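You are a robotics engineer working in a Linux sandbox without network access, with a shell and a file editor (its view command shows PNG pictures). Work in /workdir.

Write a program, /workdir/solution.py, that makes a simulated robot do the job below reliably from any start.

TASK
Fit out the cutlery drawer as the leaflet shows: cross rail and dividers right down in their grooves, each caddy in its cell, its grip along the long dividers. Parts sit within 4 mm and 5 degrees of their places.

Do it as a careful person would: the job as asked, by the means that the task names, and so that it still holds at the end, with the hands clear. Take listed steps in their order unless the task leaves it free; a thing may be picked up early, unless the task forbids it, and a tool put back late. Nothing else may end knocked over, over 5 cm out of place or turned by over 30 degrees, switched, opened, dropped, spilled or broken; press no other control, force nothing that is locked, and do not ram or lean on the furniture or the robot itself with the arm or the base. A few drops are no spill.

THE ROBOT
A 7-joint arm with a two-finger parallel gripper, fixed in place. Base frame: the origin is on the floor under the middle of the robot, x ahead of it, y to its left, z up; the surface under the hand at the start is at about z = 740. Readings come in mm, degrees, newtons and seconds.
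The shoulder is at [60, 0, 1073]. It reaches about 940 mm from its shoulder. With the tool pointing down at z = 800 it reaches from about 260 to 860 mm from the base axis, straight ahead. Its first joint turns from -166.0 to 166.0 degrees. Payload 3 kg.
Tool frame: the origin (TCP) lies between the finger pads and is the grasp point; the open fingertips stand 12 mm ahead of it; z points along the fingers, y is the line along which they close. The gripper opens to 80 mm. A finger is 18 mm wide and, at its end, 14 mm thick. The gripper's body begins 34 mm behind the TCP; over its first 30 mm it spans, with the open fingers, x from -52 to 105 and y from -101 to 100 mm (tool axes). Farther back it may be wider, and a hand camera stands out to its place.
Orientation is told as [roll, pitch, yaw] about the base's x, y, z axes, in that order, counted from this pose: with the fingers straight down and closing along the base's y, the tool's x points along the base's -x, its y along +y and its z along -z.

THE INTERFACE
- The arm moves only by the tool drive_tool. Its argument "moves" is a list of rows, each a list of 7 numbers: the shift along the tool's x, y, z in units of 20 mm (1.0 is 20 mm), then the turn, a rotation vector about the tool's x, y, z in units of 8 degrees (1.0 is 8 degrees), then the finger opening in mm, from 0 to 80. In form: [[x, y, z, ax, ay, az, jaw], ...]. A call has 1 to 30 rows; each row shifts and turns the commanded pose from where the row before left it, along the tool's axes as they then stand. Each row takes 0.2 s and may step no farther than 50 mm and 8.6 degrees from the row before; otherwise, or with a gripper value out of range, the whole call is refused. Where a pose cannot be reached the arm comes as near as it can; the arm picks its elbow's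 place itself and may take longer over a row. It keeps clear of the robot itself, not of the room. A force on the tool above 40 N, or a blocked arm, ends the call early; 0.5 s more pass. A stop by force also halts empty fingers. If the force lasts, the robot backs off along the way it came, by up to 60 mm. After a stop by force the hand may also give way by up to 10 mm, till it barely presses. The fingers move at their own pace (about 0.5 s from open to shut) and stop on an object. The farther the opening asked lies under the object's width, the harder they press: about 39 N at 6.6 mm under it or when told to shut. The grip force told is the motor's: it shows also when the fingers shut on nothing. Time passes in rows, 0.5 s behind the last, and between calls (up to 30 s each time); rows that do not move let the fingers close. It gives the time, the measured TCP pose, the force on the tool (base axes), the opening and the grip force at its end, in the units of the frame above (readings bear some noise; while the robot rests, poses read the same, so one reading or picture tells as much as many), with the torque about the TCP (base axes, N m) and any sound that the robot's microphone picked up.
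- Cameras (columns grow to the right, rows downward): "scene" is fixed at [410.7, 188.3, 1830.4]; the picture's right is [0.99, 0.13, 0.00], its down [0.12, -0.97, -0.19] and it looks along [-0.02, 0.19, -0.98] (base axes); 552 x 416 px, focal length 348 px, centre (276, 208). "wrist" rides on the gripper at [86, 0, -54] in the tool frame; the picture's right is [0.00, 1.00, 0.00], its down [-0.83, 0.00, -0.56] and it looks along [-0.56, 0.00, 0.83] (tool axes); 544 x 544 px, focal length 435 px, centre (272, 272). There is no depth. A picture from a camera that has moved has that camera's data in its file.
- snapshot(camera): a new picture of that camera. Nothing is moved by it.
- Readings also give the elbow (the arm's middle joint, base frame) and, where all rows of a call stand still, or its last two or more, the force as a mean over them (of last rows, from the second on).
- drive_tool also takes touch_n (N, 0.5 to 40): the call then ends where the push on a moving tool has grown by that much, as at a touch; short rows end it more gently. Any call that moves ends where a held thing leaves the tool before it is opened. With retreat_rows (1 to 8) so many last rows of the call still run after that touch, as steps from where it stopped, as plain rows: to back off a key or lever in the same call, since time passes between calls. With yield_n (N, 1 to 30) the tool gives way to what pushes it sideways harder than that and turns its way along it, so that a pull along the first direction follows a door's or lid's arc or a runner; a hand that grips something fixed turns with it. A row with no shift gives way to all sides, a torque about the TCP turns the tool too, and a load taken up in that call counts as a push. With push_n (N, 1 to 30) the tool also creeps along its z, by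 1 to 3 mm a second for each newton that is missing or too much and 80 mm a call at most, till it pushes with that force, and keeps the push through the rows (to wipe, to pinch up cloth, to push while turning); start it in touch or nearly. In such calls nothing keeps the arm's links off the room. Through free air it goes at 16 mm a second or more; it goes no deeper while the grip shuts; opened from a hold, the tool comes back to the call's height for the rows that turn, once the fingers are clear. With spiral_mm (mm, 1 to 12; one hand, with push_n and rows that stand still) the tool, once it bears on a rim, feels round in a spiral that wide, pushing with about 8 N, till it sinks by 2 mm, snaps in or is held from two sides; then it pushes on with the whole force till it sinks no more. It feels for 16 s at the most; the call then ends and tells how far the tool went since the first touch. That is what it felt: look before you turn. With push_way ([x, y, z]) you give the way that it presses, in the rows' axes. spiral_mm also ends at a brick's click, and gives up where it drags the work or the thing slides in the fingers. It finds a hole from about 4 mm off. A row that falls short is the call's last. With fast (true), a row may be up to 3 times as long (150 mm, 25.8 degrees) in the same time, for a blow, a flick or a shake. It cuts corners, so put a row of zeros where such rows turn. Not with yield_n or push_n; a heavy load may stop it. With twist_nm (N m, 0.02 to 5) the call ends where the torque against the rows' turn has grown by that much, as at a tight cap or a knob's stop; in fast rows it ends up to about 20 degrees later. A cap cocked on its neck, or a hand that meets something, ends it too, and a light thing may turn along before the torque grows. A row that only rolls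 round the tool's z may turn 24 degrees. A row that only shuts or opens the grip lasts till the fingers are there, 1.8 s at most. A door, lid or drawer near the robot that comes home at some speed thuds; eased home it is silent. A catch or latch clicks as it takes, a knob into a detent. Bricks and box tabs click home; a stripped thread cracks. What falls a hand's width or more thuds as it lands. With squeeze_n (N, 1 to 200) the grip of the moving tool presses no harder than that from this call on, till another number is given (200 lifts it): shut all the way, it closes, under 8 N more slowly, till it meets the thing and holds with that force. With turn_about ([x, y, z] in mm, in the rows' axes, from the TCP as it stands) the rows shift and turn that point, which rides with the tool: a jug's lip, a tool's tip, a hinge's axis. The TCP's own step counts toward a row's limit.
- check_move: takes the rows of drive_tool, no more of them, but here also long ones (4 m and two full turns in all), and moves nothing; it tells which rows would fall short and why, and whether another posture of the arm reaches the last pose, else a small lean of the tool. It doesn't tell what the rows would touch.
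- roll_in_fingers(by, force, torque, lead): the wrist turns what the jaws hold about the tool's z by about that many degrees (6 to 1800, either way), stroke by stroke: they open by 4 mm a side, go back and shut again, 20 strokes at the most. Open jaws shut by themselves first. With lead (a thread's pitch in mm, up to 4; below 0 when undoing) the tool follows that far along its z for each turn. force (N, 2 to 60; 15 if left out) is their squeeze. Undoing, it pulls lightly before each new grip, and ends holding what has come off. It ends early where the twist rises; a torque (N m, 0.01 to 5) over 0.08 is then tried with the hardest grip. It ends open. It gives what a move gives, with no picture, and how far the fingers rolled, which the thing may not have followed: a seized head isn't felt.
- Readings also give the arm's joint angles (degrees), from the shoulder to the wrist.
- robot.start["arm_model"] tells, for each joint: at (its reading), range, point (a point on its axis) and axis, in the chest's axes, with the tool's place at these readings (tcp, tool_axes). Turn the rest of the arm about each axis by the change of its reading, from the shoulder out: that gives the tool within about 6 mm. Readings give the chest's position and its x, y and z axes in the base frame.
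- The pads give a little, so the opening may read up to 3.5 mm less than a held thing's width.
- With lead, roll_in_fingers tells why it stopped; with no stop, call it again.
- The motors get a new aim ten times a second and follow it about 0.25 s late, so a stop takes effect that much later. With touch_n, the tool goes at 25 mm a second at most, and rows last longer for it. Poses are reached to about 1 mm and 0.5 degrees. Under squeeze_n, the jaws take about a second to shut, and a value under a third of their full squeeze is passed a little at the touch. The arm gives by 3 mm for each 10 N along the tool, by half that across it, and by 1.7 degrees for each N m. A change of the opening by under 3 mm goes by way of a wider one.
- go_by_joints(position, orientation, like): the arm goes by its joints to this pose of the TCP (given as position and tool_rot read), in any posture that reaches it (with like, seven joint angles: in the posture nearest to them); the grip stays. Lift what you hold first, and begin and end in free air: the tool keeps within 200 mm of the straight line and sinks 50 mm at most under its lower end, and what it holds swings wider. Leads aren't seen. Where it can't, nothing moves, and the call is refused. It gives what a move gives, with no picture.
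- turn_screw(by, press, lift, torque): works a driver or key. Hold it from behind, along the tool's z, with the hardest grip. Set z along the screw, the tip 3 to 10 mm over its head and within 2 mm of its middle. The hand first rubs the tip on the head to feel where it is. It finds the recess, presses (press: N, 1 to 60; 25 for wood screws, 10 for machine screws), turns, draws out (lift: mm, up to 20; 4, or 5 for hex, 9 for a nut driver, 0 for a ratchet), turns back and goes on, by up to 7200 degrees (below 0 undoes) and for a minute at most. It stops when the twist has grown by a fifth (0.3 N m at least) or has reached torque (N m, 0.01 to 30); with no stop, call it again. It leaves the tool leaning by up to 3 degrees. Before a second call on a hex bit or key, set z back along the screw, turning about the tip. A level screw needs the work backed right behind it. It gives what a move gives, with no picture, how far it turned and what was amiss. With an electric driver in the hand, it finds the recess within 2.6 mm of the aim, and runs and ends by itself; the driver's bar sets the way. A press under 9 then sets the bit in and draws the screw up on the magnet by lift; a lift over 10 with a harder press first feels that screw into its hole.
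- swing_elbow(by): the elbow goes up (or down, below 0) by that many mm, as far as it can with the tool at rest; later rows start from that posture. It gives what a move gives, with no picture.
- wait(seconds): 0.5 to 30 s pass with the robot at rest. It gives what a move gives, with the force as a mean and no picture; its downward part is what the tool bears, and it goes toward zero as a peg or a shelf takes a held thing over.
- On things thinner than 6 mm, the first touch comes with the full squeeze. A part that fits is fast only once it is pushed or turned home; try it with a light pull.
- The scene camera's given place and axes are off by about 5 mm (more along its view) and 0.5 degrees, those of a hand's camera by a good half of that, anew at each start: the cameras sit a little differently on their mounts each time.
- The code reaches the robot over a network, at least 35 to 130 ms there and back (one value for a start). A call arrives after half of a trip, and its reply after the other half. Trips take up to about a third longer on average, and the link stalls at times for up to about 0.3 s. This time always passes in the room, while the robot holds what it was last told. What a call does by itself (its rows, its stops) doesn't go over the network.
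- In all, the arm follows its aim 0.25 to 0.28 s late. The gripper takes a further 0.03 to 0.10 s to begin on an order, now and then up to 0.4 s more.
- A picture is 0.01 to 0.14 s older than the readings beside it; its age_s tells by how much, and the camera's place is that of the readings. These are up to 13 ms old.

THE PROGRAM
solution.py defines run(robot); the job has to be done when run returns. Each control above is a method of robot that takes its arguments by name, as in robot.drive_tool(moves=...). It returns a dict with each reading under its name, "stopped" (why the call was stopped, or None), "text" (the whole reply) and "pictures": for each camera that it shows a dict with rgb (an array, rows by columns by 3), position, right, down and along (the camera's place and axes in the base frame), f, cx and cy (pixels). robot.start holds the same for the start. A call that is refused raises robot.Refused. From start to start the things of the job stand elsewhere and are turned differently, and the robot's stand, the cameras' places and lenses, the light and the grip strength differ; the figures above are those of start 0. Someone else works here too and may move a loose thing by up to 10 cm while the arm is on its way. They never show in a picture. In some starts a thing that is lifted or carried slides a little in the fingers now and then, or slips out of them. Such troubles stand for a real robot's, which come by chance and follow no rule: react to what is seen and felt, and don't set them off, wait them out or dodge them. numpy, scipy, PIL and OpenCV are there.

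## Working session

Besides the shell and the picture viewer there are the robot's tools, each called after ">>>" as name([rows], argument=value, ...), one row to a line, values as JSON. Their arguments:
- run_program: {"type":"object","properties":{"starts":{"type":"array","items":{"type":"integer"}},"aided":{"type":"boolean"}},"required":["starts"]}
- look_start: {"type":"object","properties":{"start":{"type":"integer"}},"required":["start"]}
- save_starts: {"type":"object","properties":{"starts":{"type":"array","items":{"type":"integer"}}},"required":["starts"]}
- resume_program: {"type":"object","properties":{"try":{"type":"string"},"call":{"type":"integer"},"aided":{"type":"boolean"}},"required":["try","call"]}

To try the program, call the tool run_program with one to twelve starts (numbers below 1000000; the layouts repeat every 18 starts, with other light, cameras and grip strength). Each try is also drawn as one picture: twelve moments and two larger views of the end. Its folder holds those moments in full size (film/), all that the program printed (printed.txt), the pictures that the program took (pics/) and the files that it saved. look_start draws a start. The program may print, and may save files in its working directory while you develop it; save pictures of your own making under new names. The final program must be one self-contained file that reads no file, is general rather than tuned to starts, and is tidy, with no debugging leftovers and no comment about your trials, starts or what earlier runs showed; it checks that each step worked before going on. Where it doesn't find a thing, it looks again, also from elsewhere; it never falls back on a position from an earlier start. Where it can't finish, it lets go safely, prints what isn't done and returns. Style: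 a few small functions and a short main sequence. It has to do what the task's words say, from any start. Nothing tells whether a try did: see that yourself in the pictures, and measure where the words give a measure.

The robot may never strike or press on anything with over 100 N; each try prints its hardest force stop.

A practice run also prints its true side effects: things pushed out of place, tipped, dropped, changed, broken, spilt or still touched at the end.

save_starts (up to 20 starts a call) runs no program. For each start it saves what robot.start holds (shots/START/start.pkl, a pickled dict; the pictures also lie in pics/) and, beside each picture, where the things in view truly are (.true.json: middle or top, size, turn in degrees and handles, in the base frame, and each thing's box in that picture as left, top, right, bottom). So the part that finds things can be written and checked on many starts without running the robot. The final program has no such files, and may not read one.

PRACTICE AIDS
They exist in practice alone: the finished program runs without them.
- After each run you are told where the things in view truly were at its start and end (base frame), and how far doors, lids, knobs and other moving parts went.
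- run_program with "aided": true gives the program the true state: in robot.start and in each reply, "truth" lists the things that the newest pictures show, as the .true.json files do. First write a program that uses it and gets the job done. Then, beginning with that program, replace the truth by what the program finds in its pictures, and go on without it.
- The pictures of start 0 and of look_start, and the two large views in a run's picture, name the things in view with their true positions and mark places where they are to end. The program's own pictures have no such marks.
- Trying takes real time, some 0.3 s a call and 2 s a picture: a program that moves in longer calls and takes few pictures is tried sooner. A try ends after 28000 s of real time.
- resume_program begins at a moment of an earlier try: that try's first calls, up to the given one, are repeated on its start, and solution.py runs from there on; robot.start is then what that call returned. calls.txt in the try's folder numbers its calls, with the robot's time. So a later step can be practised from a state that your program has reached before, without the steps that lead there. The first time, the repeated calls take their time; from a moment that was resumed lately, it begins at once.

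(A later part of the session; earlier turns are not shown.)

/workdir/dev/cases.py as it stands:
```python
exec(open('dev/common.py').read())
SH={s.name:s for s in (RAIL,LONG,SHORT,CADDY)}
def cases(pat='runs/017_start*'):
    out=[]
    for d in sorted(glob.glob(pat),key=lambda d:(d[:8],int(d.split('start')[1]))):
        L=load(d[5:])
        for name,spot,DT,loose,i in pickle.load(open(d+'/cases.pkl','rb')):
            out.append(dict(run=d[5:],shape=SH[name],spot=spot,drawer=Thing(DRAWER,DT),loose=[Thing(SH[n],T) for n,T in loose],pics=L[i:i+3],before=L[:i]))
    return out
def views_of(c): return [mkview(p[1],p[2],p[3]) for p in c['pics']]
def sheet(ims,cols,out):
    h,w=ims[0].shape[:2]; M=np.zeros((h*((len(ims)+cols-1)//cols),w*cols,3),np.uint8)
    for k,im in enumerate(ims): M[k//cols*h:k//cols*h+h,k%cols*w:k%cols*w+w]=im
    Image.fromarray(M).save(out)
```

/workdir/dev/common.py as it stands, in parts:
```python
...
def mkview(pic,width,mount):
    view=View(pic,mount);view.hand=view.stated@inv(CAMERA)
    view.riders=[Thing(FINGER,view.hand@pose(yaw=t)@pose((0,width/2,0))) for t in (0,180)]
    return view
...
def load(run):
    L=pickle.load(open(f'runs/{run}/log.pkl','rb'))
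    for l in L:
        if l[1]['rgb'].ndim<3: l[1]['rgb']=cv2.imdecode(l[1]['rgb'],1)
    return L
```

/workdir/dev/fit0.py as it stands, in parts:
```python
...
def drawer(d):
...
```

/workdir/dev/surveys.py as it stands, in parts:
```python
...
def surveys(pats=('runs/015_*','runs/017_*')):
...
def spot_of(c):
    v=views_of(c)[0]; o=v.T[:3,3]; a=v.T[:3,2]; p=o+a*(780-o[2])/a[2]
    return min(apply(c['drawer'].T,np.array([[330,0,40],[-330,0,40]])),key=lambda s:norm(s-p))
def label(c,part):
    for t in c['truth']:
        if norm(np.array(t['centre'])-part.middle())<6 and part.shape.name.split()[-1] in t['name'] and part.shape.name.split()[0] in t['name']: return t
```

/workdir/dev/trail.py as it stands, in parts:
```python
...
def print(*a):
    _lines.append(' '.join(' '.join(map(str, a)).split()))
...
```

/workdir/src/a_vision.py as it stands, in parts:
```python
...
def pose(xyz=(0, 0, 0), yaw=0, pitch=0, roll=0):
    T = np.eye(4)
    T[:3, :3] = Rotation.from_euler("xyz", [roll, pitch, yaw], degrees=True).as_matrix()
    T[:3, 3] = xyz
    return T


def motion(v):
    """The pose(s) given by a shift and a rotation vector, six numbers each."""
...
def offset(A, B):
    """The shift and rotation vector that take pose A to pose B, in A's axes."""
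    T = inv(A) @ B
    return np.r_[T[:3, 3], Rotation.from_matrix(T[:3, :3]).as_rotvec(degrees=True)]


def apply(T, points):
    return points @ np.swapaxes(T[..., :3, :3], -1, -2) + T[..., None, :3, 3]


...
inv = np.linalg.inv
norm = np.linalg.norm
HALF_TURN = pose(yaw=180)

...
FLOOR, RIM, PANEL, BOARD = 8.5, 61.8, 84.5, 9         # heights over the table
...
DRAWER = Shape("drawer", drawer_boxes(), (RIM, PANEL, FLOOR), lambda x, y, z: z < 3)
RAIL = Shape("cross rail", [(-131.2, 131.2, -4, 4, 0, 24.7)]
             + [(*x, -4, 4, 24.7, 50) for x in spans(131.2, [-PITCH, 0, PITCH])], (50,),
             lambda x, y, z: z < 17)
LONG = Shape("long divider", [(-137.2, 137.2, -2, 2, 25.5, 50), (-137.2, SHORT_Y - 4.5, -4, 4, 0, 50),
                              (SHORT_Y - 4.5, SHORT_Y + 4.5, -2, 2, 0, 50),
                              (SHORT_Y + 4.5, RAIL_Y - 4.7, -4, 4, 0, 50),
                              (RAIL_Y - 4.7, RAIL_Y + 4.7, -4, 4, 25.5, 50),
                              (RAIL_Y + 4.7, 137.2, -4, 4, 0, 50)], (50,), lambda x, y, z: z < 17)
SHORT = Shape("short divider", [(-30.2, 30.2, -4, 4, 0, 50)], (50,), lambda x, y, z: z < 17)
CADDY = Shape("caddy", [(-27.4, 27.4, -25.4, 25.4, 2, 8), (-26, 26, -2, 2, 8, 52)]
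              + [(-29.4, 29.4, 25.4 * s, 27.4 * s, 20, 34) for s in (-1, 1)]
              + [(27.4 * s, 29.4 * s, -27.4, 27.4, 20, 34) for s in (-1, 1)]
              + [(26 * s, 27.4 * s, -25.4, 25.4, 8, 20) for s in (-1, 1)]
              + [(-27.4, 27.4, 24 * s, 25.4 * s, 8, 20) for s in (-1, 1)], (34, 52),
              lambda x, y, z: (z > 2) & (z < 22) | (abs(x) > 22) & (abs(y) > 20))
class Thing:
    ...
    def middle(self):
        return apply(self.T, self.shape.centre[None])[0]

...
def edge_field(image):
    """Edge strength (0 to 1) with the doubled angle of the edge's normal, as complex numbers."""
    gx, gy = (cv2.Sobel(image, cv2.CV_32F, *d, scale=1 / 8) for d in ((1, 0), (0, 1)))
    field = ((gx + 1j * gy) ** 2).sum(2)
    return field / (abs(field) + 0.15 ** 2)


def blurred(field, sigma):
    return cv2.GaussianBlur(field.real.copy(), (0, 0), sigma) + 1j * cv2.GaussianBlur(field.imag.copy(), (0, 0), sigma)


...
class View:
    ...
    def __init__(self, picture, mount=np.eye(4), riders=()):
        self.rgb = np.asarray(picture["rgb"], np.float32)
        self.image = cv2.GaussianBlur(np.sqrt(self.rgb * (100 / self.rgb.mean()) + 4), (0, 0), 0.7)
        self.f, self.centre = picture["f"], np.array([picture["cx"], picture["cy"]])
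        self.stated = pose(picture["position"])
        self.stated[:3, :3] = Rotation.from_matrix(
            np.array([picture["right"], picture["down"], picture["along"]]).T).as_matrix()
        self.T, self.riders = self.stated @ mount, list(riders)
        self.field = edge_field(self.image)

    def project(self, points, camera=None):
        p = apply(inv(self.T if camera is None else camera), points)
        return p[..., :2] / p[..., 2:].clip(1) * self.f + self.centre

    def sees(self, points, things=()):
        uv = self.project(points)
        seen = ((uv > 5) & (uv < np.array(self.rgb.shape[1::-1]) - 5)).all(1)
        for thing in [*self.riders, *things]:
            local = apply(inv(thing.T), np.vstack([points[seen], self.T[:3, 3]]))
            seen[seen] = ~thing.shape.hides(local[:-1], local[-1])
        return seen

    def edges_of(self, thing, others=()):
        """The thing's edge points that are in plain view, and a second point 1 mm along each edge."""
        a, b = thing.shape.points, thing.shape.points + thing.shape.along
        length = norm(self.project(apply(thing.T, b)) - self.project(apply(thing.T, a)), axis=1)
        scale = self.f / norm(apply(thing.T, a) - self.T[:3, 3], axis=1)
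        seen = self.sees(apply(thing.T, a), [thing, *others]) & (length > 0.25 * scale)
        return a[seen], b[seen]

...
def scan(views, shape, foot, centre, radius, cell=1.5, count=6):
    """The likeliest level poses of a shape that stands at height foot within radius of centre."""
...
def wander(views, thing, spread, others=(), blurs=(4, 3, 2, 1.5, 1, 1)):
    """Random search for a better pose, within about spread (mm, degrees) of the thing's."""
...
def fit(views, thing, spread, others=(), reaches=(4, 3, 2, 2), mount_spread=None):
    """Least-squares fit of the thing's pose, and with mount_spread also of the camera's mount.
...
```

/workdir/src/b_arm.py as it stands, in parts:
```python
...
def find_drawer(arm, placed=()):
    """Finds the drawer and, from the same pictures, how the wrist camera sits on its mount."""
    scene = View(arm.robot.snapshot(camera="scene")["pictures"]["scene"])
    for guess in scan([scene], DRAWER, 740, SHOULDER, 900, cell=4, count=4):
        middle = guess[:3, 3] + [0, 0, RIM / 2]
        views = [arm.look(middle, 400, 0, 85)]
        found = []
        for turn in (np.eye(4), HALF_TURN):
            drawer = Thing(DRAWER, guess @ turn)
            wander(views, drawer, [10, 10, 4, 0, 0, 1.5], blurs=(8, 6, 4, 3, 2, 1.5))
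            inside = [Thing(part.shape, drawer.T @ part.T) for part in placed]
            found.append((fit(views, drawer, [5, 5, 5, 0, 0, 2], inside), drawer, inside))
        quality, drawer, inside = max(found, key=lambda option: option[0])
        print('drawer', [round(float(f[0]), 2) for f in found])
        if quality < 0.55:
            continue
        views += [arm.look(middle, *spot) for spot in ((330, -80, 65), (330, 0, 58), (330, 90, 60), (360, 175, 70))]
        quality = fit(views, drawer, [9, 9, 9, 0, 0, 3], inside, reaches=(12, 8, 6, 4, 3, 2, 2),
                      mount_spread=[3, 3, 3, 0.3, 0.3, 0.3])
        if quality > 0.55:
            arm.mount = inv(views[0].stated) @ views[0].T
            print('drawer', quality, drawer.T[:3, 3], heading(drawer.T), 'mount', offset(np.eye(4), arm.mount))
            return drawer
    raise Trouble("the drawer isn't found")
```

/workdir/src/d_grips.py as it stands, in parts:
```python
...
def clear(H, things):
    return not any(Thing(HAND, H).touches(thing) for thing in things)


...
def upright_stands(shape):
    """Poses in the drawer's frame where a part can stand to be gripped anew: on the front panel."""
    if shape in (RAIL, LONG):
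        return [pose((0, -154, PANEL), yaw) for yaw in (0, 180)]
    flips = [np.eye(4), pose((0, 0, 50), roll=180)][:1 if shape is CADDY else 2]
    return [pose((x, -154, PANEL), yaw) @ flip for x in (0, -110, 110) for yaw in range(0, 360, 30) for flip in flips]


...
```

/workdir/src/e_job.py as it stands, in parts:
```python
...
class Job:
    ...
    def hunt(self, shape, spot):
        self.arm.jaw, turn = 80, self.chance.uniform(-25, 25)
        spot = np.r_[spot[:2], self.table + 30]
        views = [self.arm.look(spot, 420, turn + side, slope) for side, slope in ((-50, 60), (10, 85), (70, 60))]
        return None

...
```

```bash
cd /workdir; python3 -c "import cv2;print(cv2.__version__, hasattr(cv2,'createLineSegmentDetector'))"; cat > dev/hunt.py <<'EOF'
def nearness(view, known, reach):
    """For each of 12 directions, how strong an edge that no known thing explains lies within reach pixels."""
    field = view.field.copy()
    for thing in known:
        a, _ = view.edges_of(Thing(thing.shape.whole, thing.T), [other for other in known if other is not thing])
        mask = np.zeros(field.shape, np.uint8)
        for u, v in view.project(apply(thing.T, a)).astype(int):
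            cv2.circle(mask, (u, v), 3, 1, -1)
        field[mask > 0] = 0
    field = blurred(field, 1)
    disc = cv2.getStructuringElement(cv2.MORPH_ELLIPSE, (2 * reach + 1,) * 2)
    maps = [cv2.GaussianBlur(cv2.dilate((abs(field) * np.cos(np.angle(-field) / 2 - k * np.pi / 12) ** 16).astype(np.float32), disc), (0, 0), reach / 2)
            for k in range(12)]
    return np.pad(np.array(maps), ((0, 0), (0, 1), (0, 1)))


def support(views, maps, a, b):
    """How well the pictures bear out edges at points a that run towards points b."""
    total = 0
    for view, near in zip(views, maps):
        uv = view.project(a)
        along = view.project(b) - uv
        turn = np.round(np.arctan2(along[..., 1], along[..., 0]) * (12 / np.pi)).astype(int) % 12
        uv = np.floor(uv).astype(int).clip(-1, near.shape[1] - 1)
        total = total + near[turn, uv[..., 1], uv[..., 0]].mean(-1)
    return total / len(views)


def lines(views, maps, table, spot, radius, least):
    """Straight edges in space that all the views agree on: (support, one end, the other end)."""
    heights = np.array([(h, h + d) for h in range(0, 120, 2) for d in range(-70, 71, 2) if 0 <= h + d < 120]) + table
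    found = []
    for view, near in zip(views, maps):
        grey = cv2.normalize(view.image.sum(2), None, 0, 255, cv2.NORM_MINMAX, cv2.CV_8U)
        for ends in cv2.createLineSegmentDetector(quant=1).detect(grey)[0].reshape(-1, 2, 2) + 0.5:
            rays = np.c_[(ends - view.centre) / view.f, [1, 1]] @ view.T[:3, :3].T
            P = view.T[:3, 3] + rays * ((heights - view.T[2, 3]) / rays[:, 2])[..., None]
            run = P[:, 1] - P[:, 0]
            keep = (norm(run, axis=1) > least) & (abs(run[:, 2]) < 0.35 * norm(run, axis=1)) & (norm(P.mean(1) - spot, axis=1) < radius)
            if keep.any():
                P, run = P[keep], run[keep]
                a = P[:, :1] + run[:, None] * np.linspace(0.05, 0.95, 12)[:, None]
                b = a + run[:, None] / 100
                if support([view], [near], a[:1], b[:1])[0] > 0.25:
                    score = support(views, maps, a, b) - 0.3 * abs(run[:, 2]) / norm(run, axis=1)
                    found.append((score.max(), *P[score.argmax()]))
    return sorted(found, key=lambda line: -line[0] * min(norm(line[1] - line[2]), 3 * least) ** 0.5)


def guesses(views, maps, shape, edges, table, count=1500):
    """Poses that lay some edge of the shape along one of the given edges, the likeliest first."""
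    rng, best = np.random.default_rng(0), []
    probe = rng.permutation(len(shape.points))[:60]
    for _, a, b in edges:
        pick = rng.integers(len(shape.points), size=count)
        x = shape.along[pick] * rng.choice([-1, 1], (count, 1))
        own = np.tile(np.eye(4), (count, 1, 1))
        own[:, :3] = np.stack([x, np.roll(x, 1, 1), abs(np.roll(x, 2, 1)), shape.points[pick]], 2)
        run = (b - a) / norm(b - a)
        line = pose((a + b) / 2, np.degrees(np.arctan2(run[1], run[0])), -np.degrees(np.arcsin(run[2])))
        poses = line @ motion(np.outer(rng.uniform(-180, 180, count), np.eye(6)[3])) @ inv(own)
        points = apply(poses, shape.points[probe])
        fine = (points[..., 2].min(1) > table - 5) & (points[..., 2].min(1) < table + 70) & (points[..., 2].max(1) < table + 135)
        if fine.any():
            score = support(views, maps, points[fine], apply(poses[fine], (shape.points + shape.along)[probe]))
            best.append((score.max(), poses[fine][score.argmax()]))
    return sorted(best, key=lambda guess: -guess[0])
EOF
cat > dev/t_hunt.py <<'EOF'
exec(open('dev/surveys.py').read()); exec(open('dev/hunt.py').read())
C=cases(); ims=[]
for k,c in enumerate(C):
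    if c['shape'] not in (RAIL,LONG): continue
    t0=time.time(); views=views_of(c); known=[c['drawer']]; table=c['drawer'].T[2,3]; sh=c['shape'].whole
    tr=[t for p in c['pics'] for t in p[4] if t['name'].endswith(sh.name)]
    E=lines(views,[nearness(v,known,1) for v in views],table,np.r_[c['spot'][:2],table+40],260,50); t1=time.time()
    G=guesses(views,[nearness(v,known,3) for v in views],sh,E[:60],table); t2=time.time()
    def near(T):
        t=min(tr,key=lambda t:norm(np.array(t['centre'])-Thing(sh,T).middle())); d=norm(np.array(t['centre'])-Thing(sh,T).middle())
        return '%d%s'%(d,'' if t['tilt']==0 and t['centre'][2]==774 and k!=3 else '*')
    print(k,len(E),'%.1f %.1f'%(t1-t0,t2-t1),' '.join('%.2f:%s'%(s,near(T)) for s,T in G[:14]))
EOF
python3 dev/t_hunt.py
```

```text
4.12.0 True
0 258 6.5 3.1 0.69:244* 0.68:3* 0.68:1* 0.66:241* 0.65:254* 0.64:248* 0.63:227* 0.62:257* 0.62:244* 0.61:11* 0.61:12* 0.60:225* 0.59:232* 0.59:4*
3 273 5.9 3.7 0.59:2* 0.56:3* 0.56:5* 0.55:7* 0.54:6* 0.54:41* 0.53:4* 0.53:298* 0.52:40* 0.52:298* 0.52:268* 0.52:20* 0.52:282* 0.51:306*
6 214 5.7 3.4 0.63:234* 0.61:4* 0.61:222* 0.60:219* 0.60:207* 0.59:212* 0.59:4* 0.58:3* 0.58:67* 0.57:199* 0.56:7* 0.56:2* 0.53:10* 0.51:8*
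9 269 6.0 3.3 0.70:230* 0.70:231* 0.69:223* 0.69:224* 0.69:225* 0.69:223* 0.68:229* 0.68:226* 0.67:225* 0.67:206* 0.65:200* 0.65:227* 0.64:228* 0.62:4*
12 215 6.3 3.3 0.63:26 0.62:23 0.62:22 0.62:25 0.62:3 0.61:1 0.61:3 0.61:37 0.61:83 0.61:2 0.61:26 0.60:79 0.60:81 0.60:9*
15 282 6.0 3.2 0.55:212* 0.53:12* 0.53:227* 0.52:212* 0.52:224* 0.52:9* 0.52:204* 0.51:198* 0.51:7* 0.47:39* 0.46:14* 0.46:82 0.46:16* 0.46:4*
18 261 5.8 3.0 0.64:183* 0.63:183* 0.63:183* 0.62:184* 0.62:183* 0.60:180* 0.59:190* 0.59:173* 0.59:198* 0.58:167* 0.58:165* 0.57:181* 0.56:170* 0.54:208*
21 262 5.8 3.1 0.60:238* 0.59:221* 0.59:218* 0.58:220* 0.58:220* 0.57:224* 0.56:241* 0.54:81* 0.53:83* 0.52:82* 0.50:84* 0.50:55* 0.50:56* 0.50:54*
24 257 6.0 3.2 0.59:48 0.59:38 0.59:49 0.58:24 0.58:4 0.58:62 0.58:48 0.58:42 0.57:25 0.57:35 0.57:27 0.57:39 0.57:37 0.56:33
27 262 5.8 3.1 0.64:93* 0.64:91* 0.63:91* 0.63:93* 0.62:91* 0.62:90* 0.62:94* 0.62:92* 0.62:100* 0.62:7* 0.62:93* 0.62:73* 0.61:99* 0.61:141*
29 294 6.2 3.3 0.63:237* 0.62:236* 0.62:221* 0.61:233* 0.60:234* 0.60:230* 0.59:232* 0.59:222* 0.59:240* 0.59:237* 0.59:238* 0.59:238* 0.58:226* 0.58:240*
32 257 6.1 3.6 0.65:1* 0.62:2* 0.61:6* 0.60:126* 0.60:119* 0.58:118* 0.58:119* 0.57:116* 0.57:2* 0.57:125* 0.56:144* 0.56:134* 0.56:138* 0.56:138*
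```

```bash
cd /workdir; cat > dev/t_col.py <<'EOF'
exec(open('dev/surveys.py').read())
C=cases(); ims=[]
for k in (0,3,9,12,21,24,27,8,22,23,13,26):
    c=C[k]; v=views_of(c)[0]
    L=np.log(cv2.GaussianBlur(v.rgb,(0,0),1.2)+4); rg=L[...,0]-L[...,1]; rb=L[...,0]-L[...,2]
    def at(P):
        P=apply(c['drawer'].T,P); P=P[v.sees(P,[c['drawer']])]
        if not len(P): return np.zeros(2)
        uv=v.project(P).astype(int); return np.array([np.median(m[uv[:,1],uv[:,0]]) for m in (rg,rb)])
    pan=at(np.linspace([-130,-155,PANEL],[130,-155,PANEL],50)); rim=at(np.vstack([np.linspace([s*134,-120,RIM],[s*134,120,RIM],50) for s in (-1,1)])); fl=at(np.linspace([-80,-80,FLOOR],[80,80,FLOOR],50))
    print(k,(100*pan).round(),(100*rim).round(),(100*fl).round())
    w=((rg-fl[0])/(pan[0]-fl[0]))
    im=cv2.applyColorMap(np.clip((w+0.5)/2*255,0,255).astype(np.uint8),cv2.COLORMAP_TURBO)[...,::-1]
    ims.append(cv2.resize(im[:440],None,fx=.7,fy=.7,interpolation=cv2.INTER_AREA))
sheet(ims,4,'/tmp/a.png')
EOF
python3 dev/t_col.py
```

```text
0 [36. 81.] [30. 74.] [10. 22.]
3 [33. 75.] [27. 70.] [11. 24.]
9 [31. 65.] [25. 58.] [ 8. 11.]
12 [38. 75.] [30. 66.] [15. 25.]
21 [36. 74.] [31. 71.] [12. 20.]
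24 [27. 57.] [21. 51.] [3. 4.]
27 [24. 46.] [26. 62.] [ 9. 17.]
8 [30. 63.] [28. 69.] [10. 19.]
22 [36. 73.] [31. 70.] [11. 20.]
23 [36. 73.] [30. 67.] [11. 20.]
13 [37. 76.] [32. 69.] [13. 21.]
26 [26. 56.] [21. 51.] [3. 4.]
```

View /tmp/a.png

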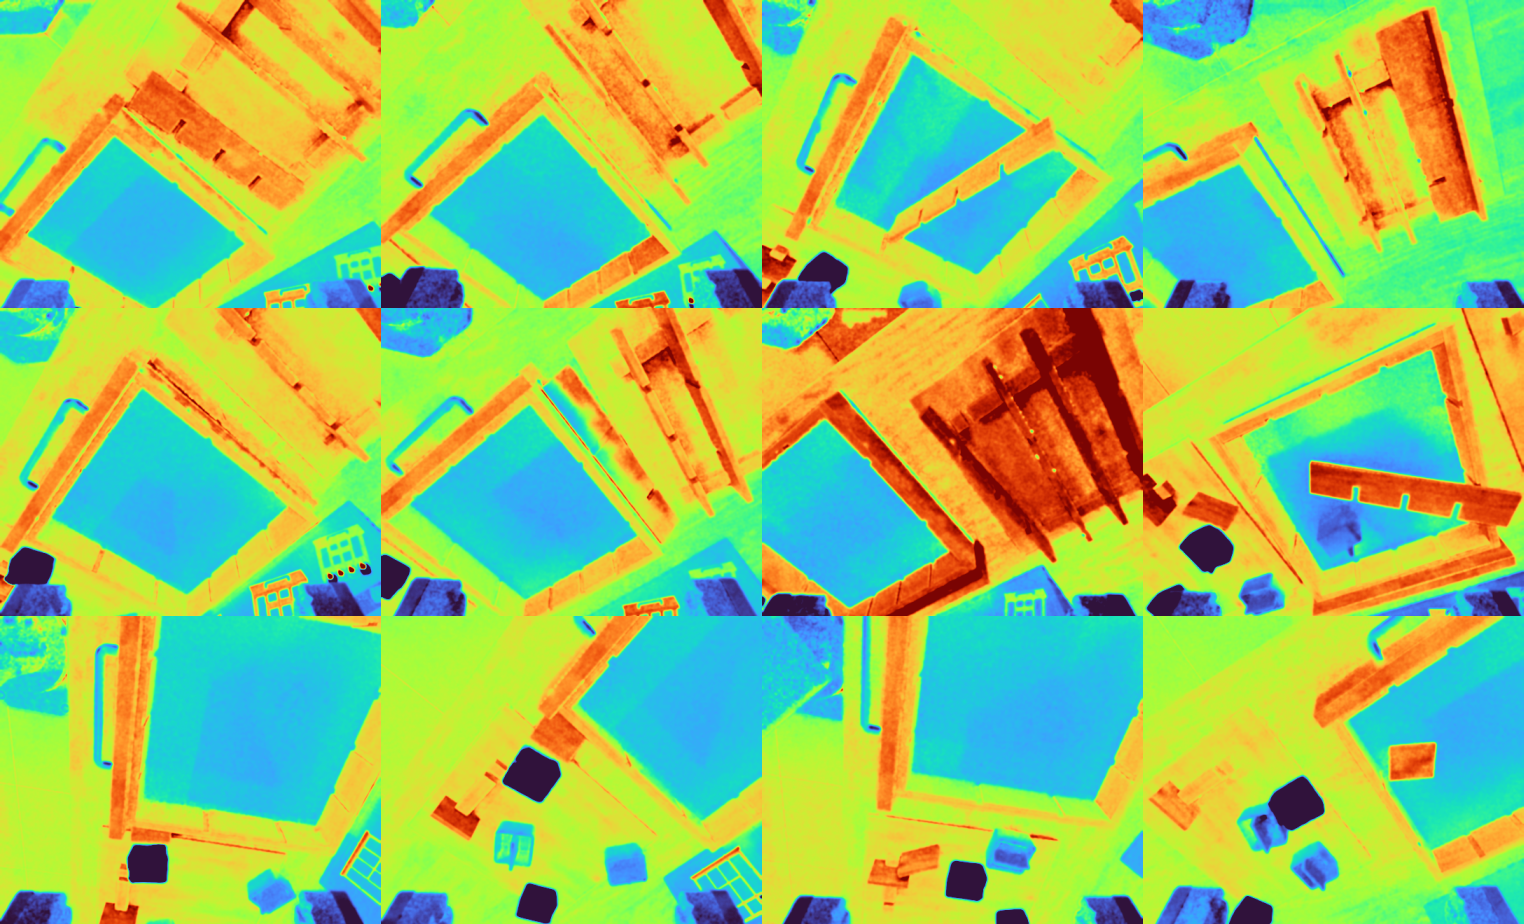

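```bash
cd /workdir; python3 - <<'EOF'
def sub(f,a,b):
    s=open(f).read(); assert s.count(a)==1,(f,a); open(f,'w').write(s.replace(a,b))
sub('src/a_vision.py','''        self.field = edge_field(self.image)
''','''        self.field = edge_field(self.image)
        self.redness = 2 * np.log(self.image[..., 0] / self.image[..., 1])
''')
sub('src/a_vision.py','''    def sees(self, points, things=()):''','''    def pixels(self, points):
        """Rows and columns of points; -1 or the picture's size for those outside it."""
        u, v = np.moveaxis(np.floor(self.project(points)).astype(int).clip(-1, self.rgb.shape[1::-1]), -1, 0)
        return v, u

    def sees(self, points, things=()):''')
sub('src/b_arm.py','''            arm.mount = inv''','''            drawer.redness = redness(views, drawer)
            arm.mount = inv''')
EOF
cat > src/c_find.py <<'EOF'


def redness(views, thing, others=()):
    """How much more red than green a thing is, by the middle of what is in view of it."""
    shape = thing.shape
    core = shape.centre + (shape.points - shape.centre) * (0.95 if shape is DRAWER else 0.8)
    core = apply(thing.T, core[shape.points[:, 2] == RIM] if shape is DRAWER else core)
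    values = np.concatenate([view.redness[view.pixels(core[view.sees(core, others)])] for view in views])
    return np.median(values) if len(values) else 0


def over_drawer(drawer, point, margin):
    x, y, _ = apply(inv(drawer.T), point[None])[0]
    return abs(x) < 140 + margin and -164 - margin < y < 146 + margin


class Search:
    """Looks for parts of one shape in pictures of one spot, apart from the things that are known."""

    def __init__(self, views, shape, spot, known):
        self.views, self.shape, self.spot, self.known = views, shape, spot, list(known)
        self.drawer, self.table = known[0], known[0].T[2, 3]
        self.chance = np.random.default_rng(0)
        self.probe = self.chance.permutation(len(shape.whole.points))[:60]
        tints = [view.redness - self.drawer.redness for view in views]
        self.colours = [np.pad(np.clip(-1 - tint / 0.06 if shape is CADDY else 1 + tint / 0.12, 0, 1), (0, 1)) for tint in tints]

    def edge_maps(self, reach):
        """For each view and each of 12 directions, how strong an unexplained edge lies within reach pixels."""
        disc = cv2.getStructuringElement(cv2.MORPH_ELLIPSE, (2 * reach + 1,) * 2)
        maps = []
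        for view in self.views:
            explained = np.zeros(view.field.shape, np.uint8)
            for thing in self.known:
                points, _ = view.edges_of(Thing(thing.shape.whole, thing.T), self.known)
                explained[view.pixels(apply(thing.T, points))] = 1
            field = blurred(view.field * (1 - cv2.dilate(explained, np.ones((5, 5)))), 1)
            layers = (abs(field) * np.cos(np.angle(-field) / 2 - k * np.pi / 12) ** 16 for k in range(12))
            maps.append(np.array([np.pad(cv2.blur(cv2.dilate(layer, disc), (reach, reach)), (0, 1)) for layer in layers]))
        return maps

    def support(self, maps, a, b):
        """How well each view bears out edges at points a that run towards points b."""
        turns = (np.round(np.angle((view.project(b) - view.project(a)) @ [1, 1j]) * 12 / np.pi) for view in self.views)
        return np.array([layers[(turn.astype(int) % 12, *view.pixels(a))].mean(-1)
                         for view, layers, turn in zip(self.views, maps, turns)])

    def rate(self, maps, poses):
        """How well poses of the shape agree with the edges and colours in the pictures."""
        points, along, centre = self.shape.whole.points[self.probe], self.shape.whole.along[self.probe], self.shape.centre
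        core = apply(poses, centre + 0.8 * (points - centre))
        colour = np.mean([colours[view.pixels(core)].mean(-1) for view, colours in zip(self.views, self.colours)], 0)
        return colour * self.support(maps, apply(poses, points), apply(poses, points + along)).mean(0)

    def lines(self):
        """The straight edges in space on which the views agree best, as pairs of ends."""
        heights = self.table + np.array([(h, h + d) for h in range(0, 120, 2) for d in range(-72, 73, 3)])
        maps, found, least = self.edge_maps(1), [], 20 + self.shape.radius / 5
        for view, colours in zip(self.views, self.colours):
            grey = cv2.normalize(view.image.sum(2), None, 0, 255, cv2.NORM_MINMAX, cv2.CV_8U)
            for ends in cv2.createLineSegmentDetector(quant=1).detect(grey)[0].reshape(-1, 2, 2) + 0.5:
                u, v = ends.mean(0).astype(int)
                rays = np.c_[(ends - view.centre) / view.f, [1, 1]] @ view.T[:3, :3].T
                a, b = (view.T[:3, 3] + rays[k] * (heights[:, [k]] - view.T[2, 3]) / rays[k, 2] for k in (0, 1))
                length = norm(b - a, axis=1)
                slope = abs(b - a)[:, 2] / length
                keep = (length > least) & (slope < 0.35) & (norm((a + b) / 2 - self.spot, axis=1) < 260)
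                if keep.any() and colours[max(v - 3, 0):v + 4, max(u - 3, 0):u + 4].max() > 0.7:
                    points = np.linspace(a[keep], b[keep], 10, axis=1)
                    score = self.support(maps, points, points + (b - a)[keep, None] / 100).mean(0) - 0.3 * slope[keep]
                    best = score.argmax()
                    found.append((score[best] * min(length[keep][best], 3 * least) ** 0.5, points[best, [0, -1]]))
        return [ends for _, ends in sorted(found, key=lambda line: -line[0])[:90]]

    def laid_along(self, maps, a, b, count=1500):
        """The best pose of those that lay some edge of the shape along the line from a to b."""
        shape, run = self.shape.whole, (b - a) / norm(b - a)
        pick = self.chance.integers(len(shape.points), size=count)
        x = shape.along[pick] * self.chance.choice([-1, 1], (count, 1))
        own = np.tile(np.eye(4), (count, 1, 1))
        own[:, :3] = np.stack([x, np.roll(x, 1, 1), abs(np.roll(x, 2, 1)), shape.points[pick]], 2)
        line = pose((a + b) / 2, np.degrees(np.arctan2(run[1], run[0])), -np.degrees(np.arcsin(run[2])))
        poses = line @ motion(np.outer(self.chance.uniform(-180, 180, count), np.eye(6)[3])) @ inv(own)
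        foot = apply(poses, shape.points[self.probe])[..., 2].min(1) - self.table
        return poses[(self.rate(maps, poses) * (foot > -5) * (foot < 90)).argmax()]

    def study(self, T, standing):
        """The part that best explains the pictures near pose T, with how well it does so."""
        shape, size = self.shape, self.shape.high[0]
        if not standing:
            spread, hold = [3, 2, 2, 6, 100 / size, 100 / size], [9, 9, 9, 20, 9, 9]
        elif shape is CADDY:
            spread, hold = [2, 2, 4, 6, 6, 3], [5, 5, 5, 8, 8, 5]
        else:
            spread, hold = [4, 1.5, 1, 0, 0, 30 / size], [5, 5, 2, 0.3, 0.3, 2]
        turns = [np.eye(4), pose(yaw=90)] if shape is CADDY else [np.eye(4)] if shape is SHORT else [
            turn @ flip for turn in (np.eye(4), HALF_TURN) for flip in [np.eye(4), UPSIDE_DOWN][:1 if standing else 2]]
        found = []
        for kind, turn in itertools.product([shape] if size < 50 else [RAIL, LONG], turns):
            part = Thing(kind if standing else kind.whole, T @ turn)
            wander(self.views, part, spread, self.known, blurs=(2.5, 2, 1.5, 1, 1))
            part.quality, part.shape = fit(self.views, part, hold, self.known, reaches=(3, 2, 2)), kind
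            found.append(part)
        part = max(found, key=lambda part: part.quality)
        tint = redness(self.views, part, self.known) - self.drawer.redness
        part.colour = "green" if tint < -0.4 else "white" if tint < -0.08 else "wood"
        part.tint, part.all = tint, [round(float(p.quality), 2) for p in found]
        return part

    def best_of(self, poses, standing):
        """The parts that turn out to be at some of the guessed poses."""
        found = []
        while len(poses):
            rating = self.rate(self.edge_maps(3), poses)
            tries = []
            for T in poses[np.argsort(-rating)]:
                if len(tries) < 4 and not any(norm(offset(T, other)) < 12 for other in tries):
                    tries.append(T)
            parts = [self.study(T, standing) for T in tries]
            for part in parts:
                part.rating = self.rate(self.edge_maps(1), part.T[None])[0]
            part = max(parts, key=lambda part: part.quality * part.rating)
            DEBUG.append(parts)
            if part.quality < (0.5 if self.shape is CADDY else 0.62) or part.rating < 0.2:
                break
            found.append(part)
            self.known.append(part)
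            poses = poses[norm(apply(poses, part.shape.centre[None])[:, 0] - part.middle(), axis=1) > 15]
        return found

    def standing(self):
        """The parts that stand on the table or on a board."""
        poses = scan(self.views, self.shape, self.table + (6 if self.shape is CADDY else BOARD), self.spot, 280, count=300)
        return self.best_of(np.array([T for T in poses if not over_drawer(self.drawer, T[:3, 3], 8)]), True)

    def lying(self):
        """The parts that lie anyhow."""
        maps = self.edge_maps(3)
        return self.best_of(np.array([self.laid_along(maps, *ends) for ends in self.lines()]), False)


DEBUG = []
EOF
sed -i 's/^HALF_TURN = pose(yaw=180)/HALF_TURN = pose(yaw=180)\nUPSIDE_DOWN = pose((0, 0, 50), roll=180)/' src/a_vision.py
sed -i 's/pose((0, 0, 50), roll=180)\]/UPSIDE_DOWN]/' src/d_grips.py
cat > dev/t_survey.py <<'EOF'
exec(open('dev/surveys.py').read())
import multiprocessing as mp
S=[c for c in surveys() if c['shape'].name[0:2] in sys.argv[1].split(',')]
def one(k):
    c=S[k]; t0=time.time(); views=views_of(c); drawer=c['drawer']; DEBUG.clear()
    L=load(c['run']); drawer.redness=redness([mkview(p[1],p[2],L[6][3]) for p in L[1:6]],drawer)
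    F=Search(views,c['shape'],spot_of(c),[drawer]).standing()
    n=sum(c['shape'].name in t['name'] and not over_drawer(drawer,np.array(t['centre']),0) for t in c['truth'])
    f=lambda p:'%s%d/%d%s'%('T' if label(c,p) and (p.colour=='wood' or p.colour in label(c,p)['name']) else 'F',100*p.quality,100*p.rating,'(%d)'%(100*p.tint) if p.shape is CADDY else '')
    return '%s %d n=%d %s | %s %.0fs'%(c['run'][1:].replace('start',''),c['i'],n,' '.join(map(f,F)),f(max(DEBUG[-1],key=lambda p:p.quality*p.rating)),time.time()-t0)
with mp.Pool(2) as P:
    for r in P.imap(one,range(len(S))): print(r)
EOF
OMP_NUM_THREADS=1 OPENBLAS_NUM_THREADS=1 python3 dev/t_survey.py sh
```

```text
15_10 30 n=2 T87/42 T72/39 | F50/28 26s
15_10 37 n=1 T67/46 | F55/37 17s
15_11 30 n=2 T92/48 F76/38 F73/21 | F50/19 35s
15_11 38 n=1 T92/40 | F44/30 18s
15_12 30 n=2 T88/52 F73/40 F67/30 | F61/20 32s
15_12 38 n=1 T88/43 | F50/38 16s
15_13 30 n=2 T94/44 T81/47 | F54/32 30s
15_14 30 n=2 T95/51 T88/47 F66/23 | F47/16 31s
15_15 30 n=2 T81/44 T83/40 | F51/27 23s
15_15 38 n=1 T88/43 | F56/27 14s
15_15 41 n=1 T83/45 | F51/26 18s
15_16 30 n=2 T86/43 T75/40 | F42/30 21s
15_5 30 n=2 T74/43 F62/47 | F60/26 24s
15_5 32 n=2  | F39/16 8s
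15_5 34 n=2 T76/43 T74/42 | F48/28 20s
15_8 30 n=2 T88/52 T87/42 F66/25 F62/22 | F42/22 38s
17_0 13 n=2 T92/47 T86/40 F62/29 | F51/23 33s
17_1 13 n=2 T85/46 T73/36 | F56/25 20s
17_10 13 n=2 T76/44 T78/43 | F52/28 21s
17_11 13 n=2 T95/48 T93/44 F64/27 | F52/16 24s
17_12 13 n=2 T89/50 T88/43 F68/30 | F49/28 28s
17_2 13 n=2 T95/47 T85/42 | F61/27 18s
17_3 13 n=2 T84/47 T77/45 F63/25 | F38/22 23s
17_4 13 n=2 T72/39 | F49/39 11s
17_5 13 n=2 T78/41 | F60/40 13s
17_5 15 n=2 F74/44 F67/47 F73/43 F76/41 F78/38 F66/39 F78/35 F73/31 F66/33 F75/24 F64/28 | F36/24 71s
17_6 13 n=2 T85/39 T77/38 F64/37 | F39/20 26s
17_8 13 n=2 T90/49 T82/43 | F59/22 18s
17_9 13 n=2 T87/44 T74/34 F62/29 | F45/29 27s
```

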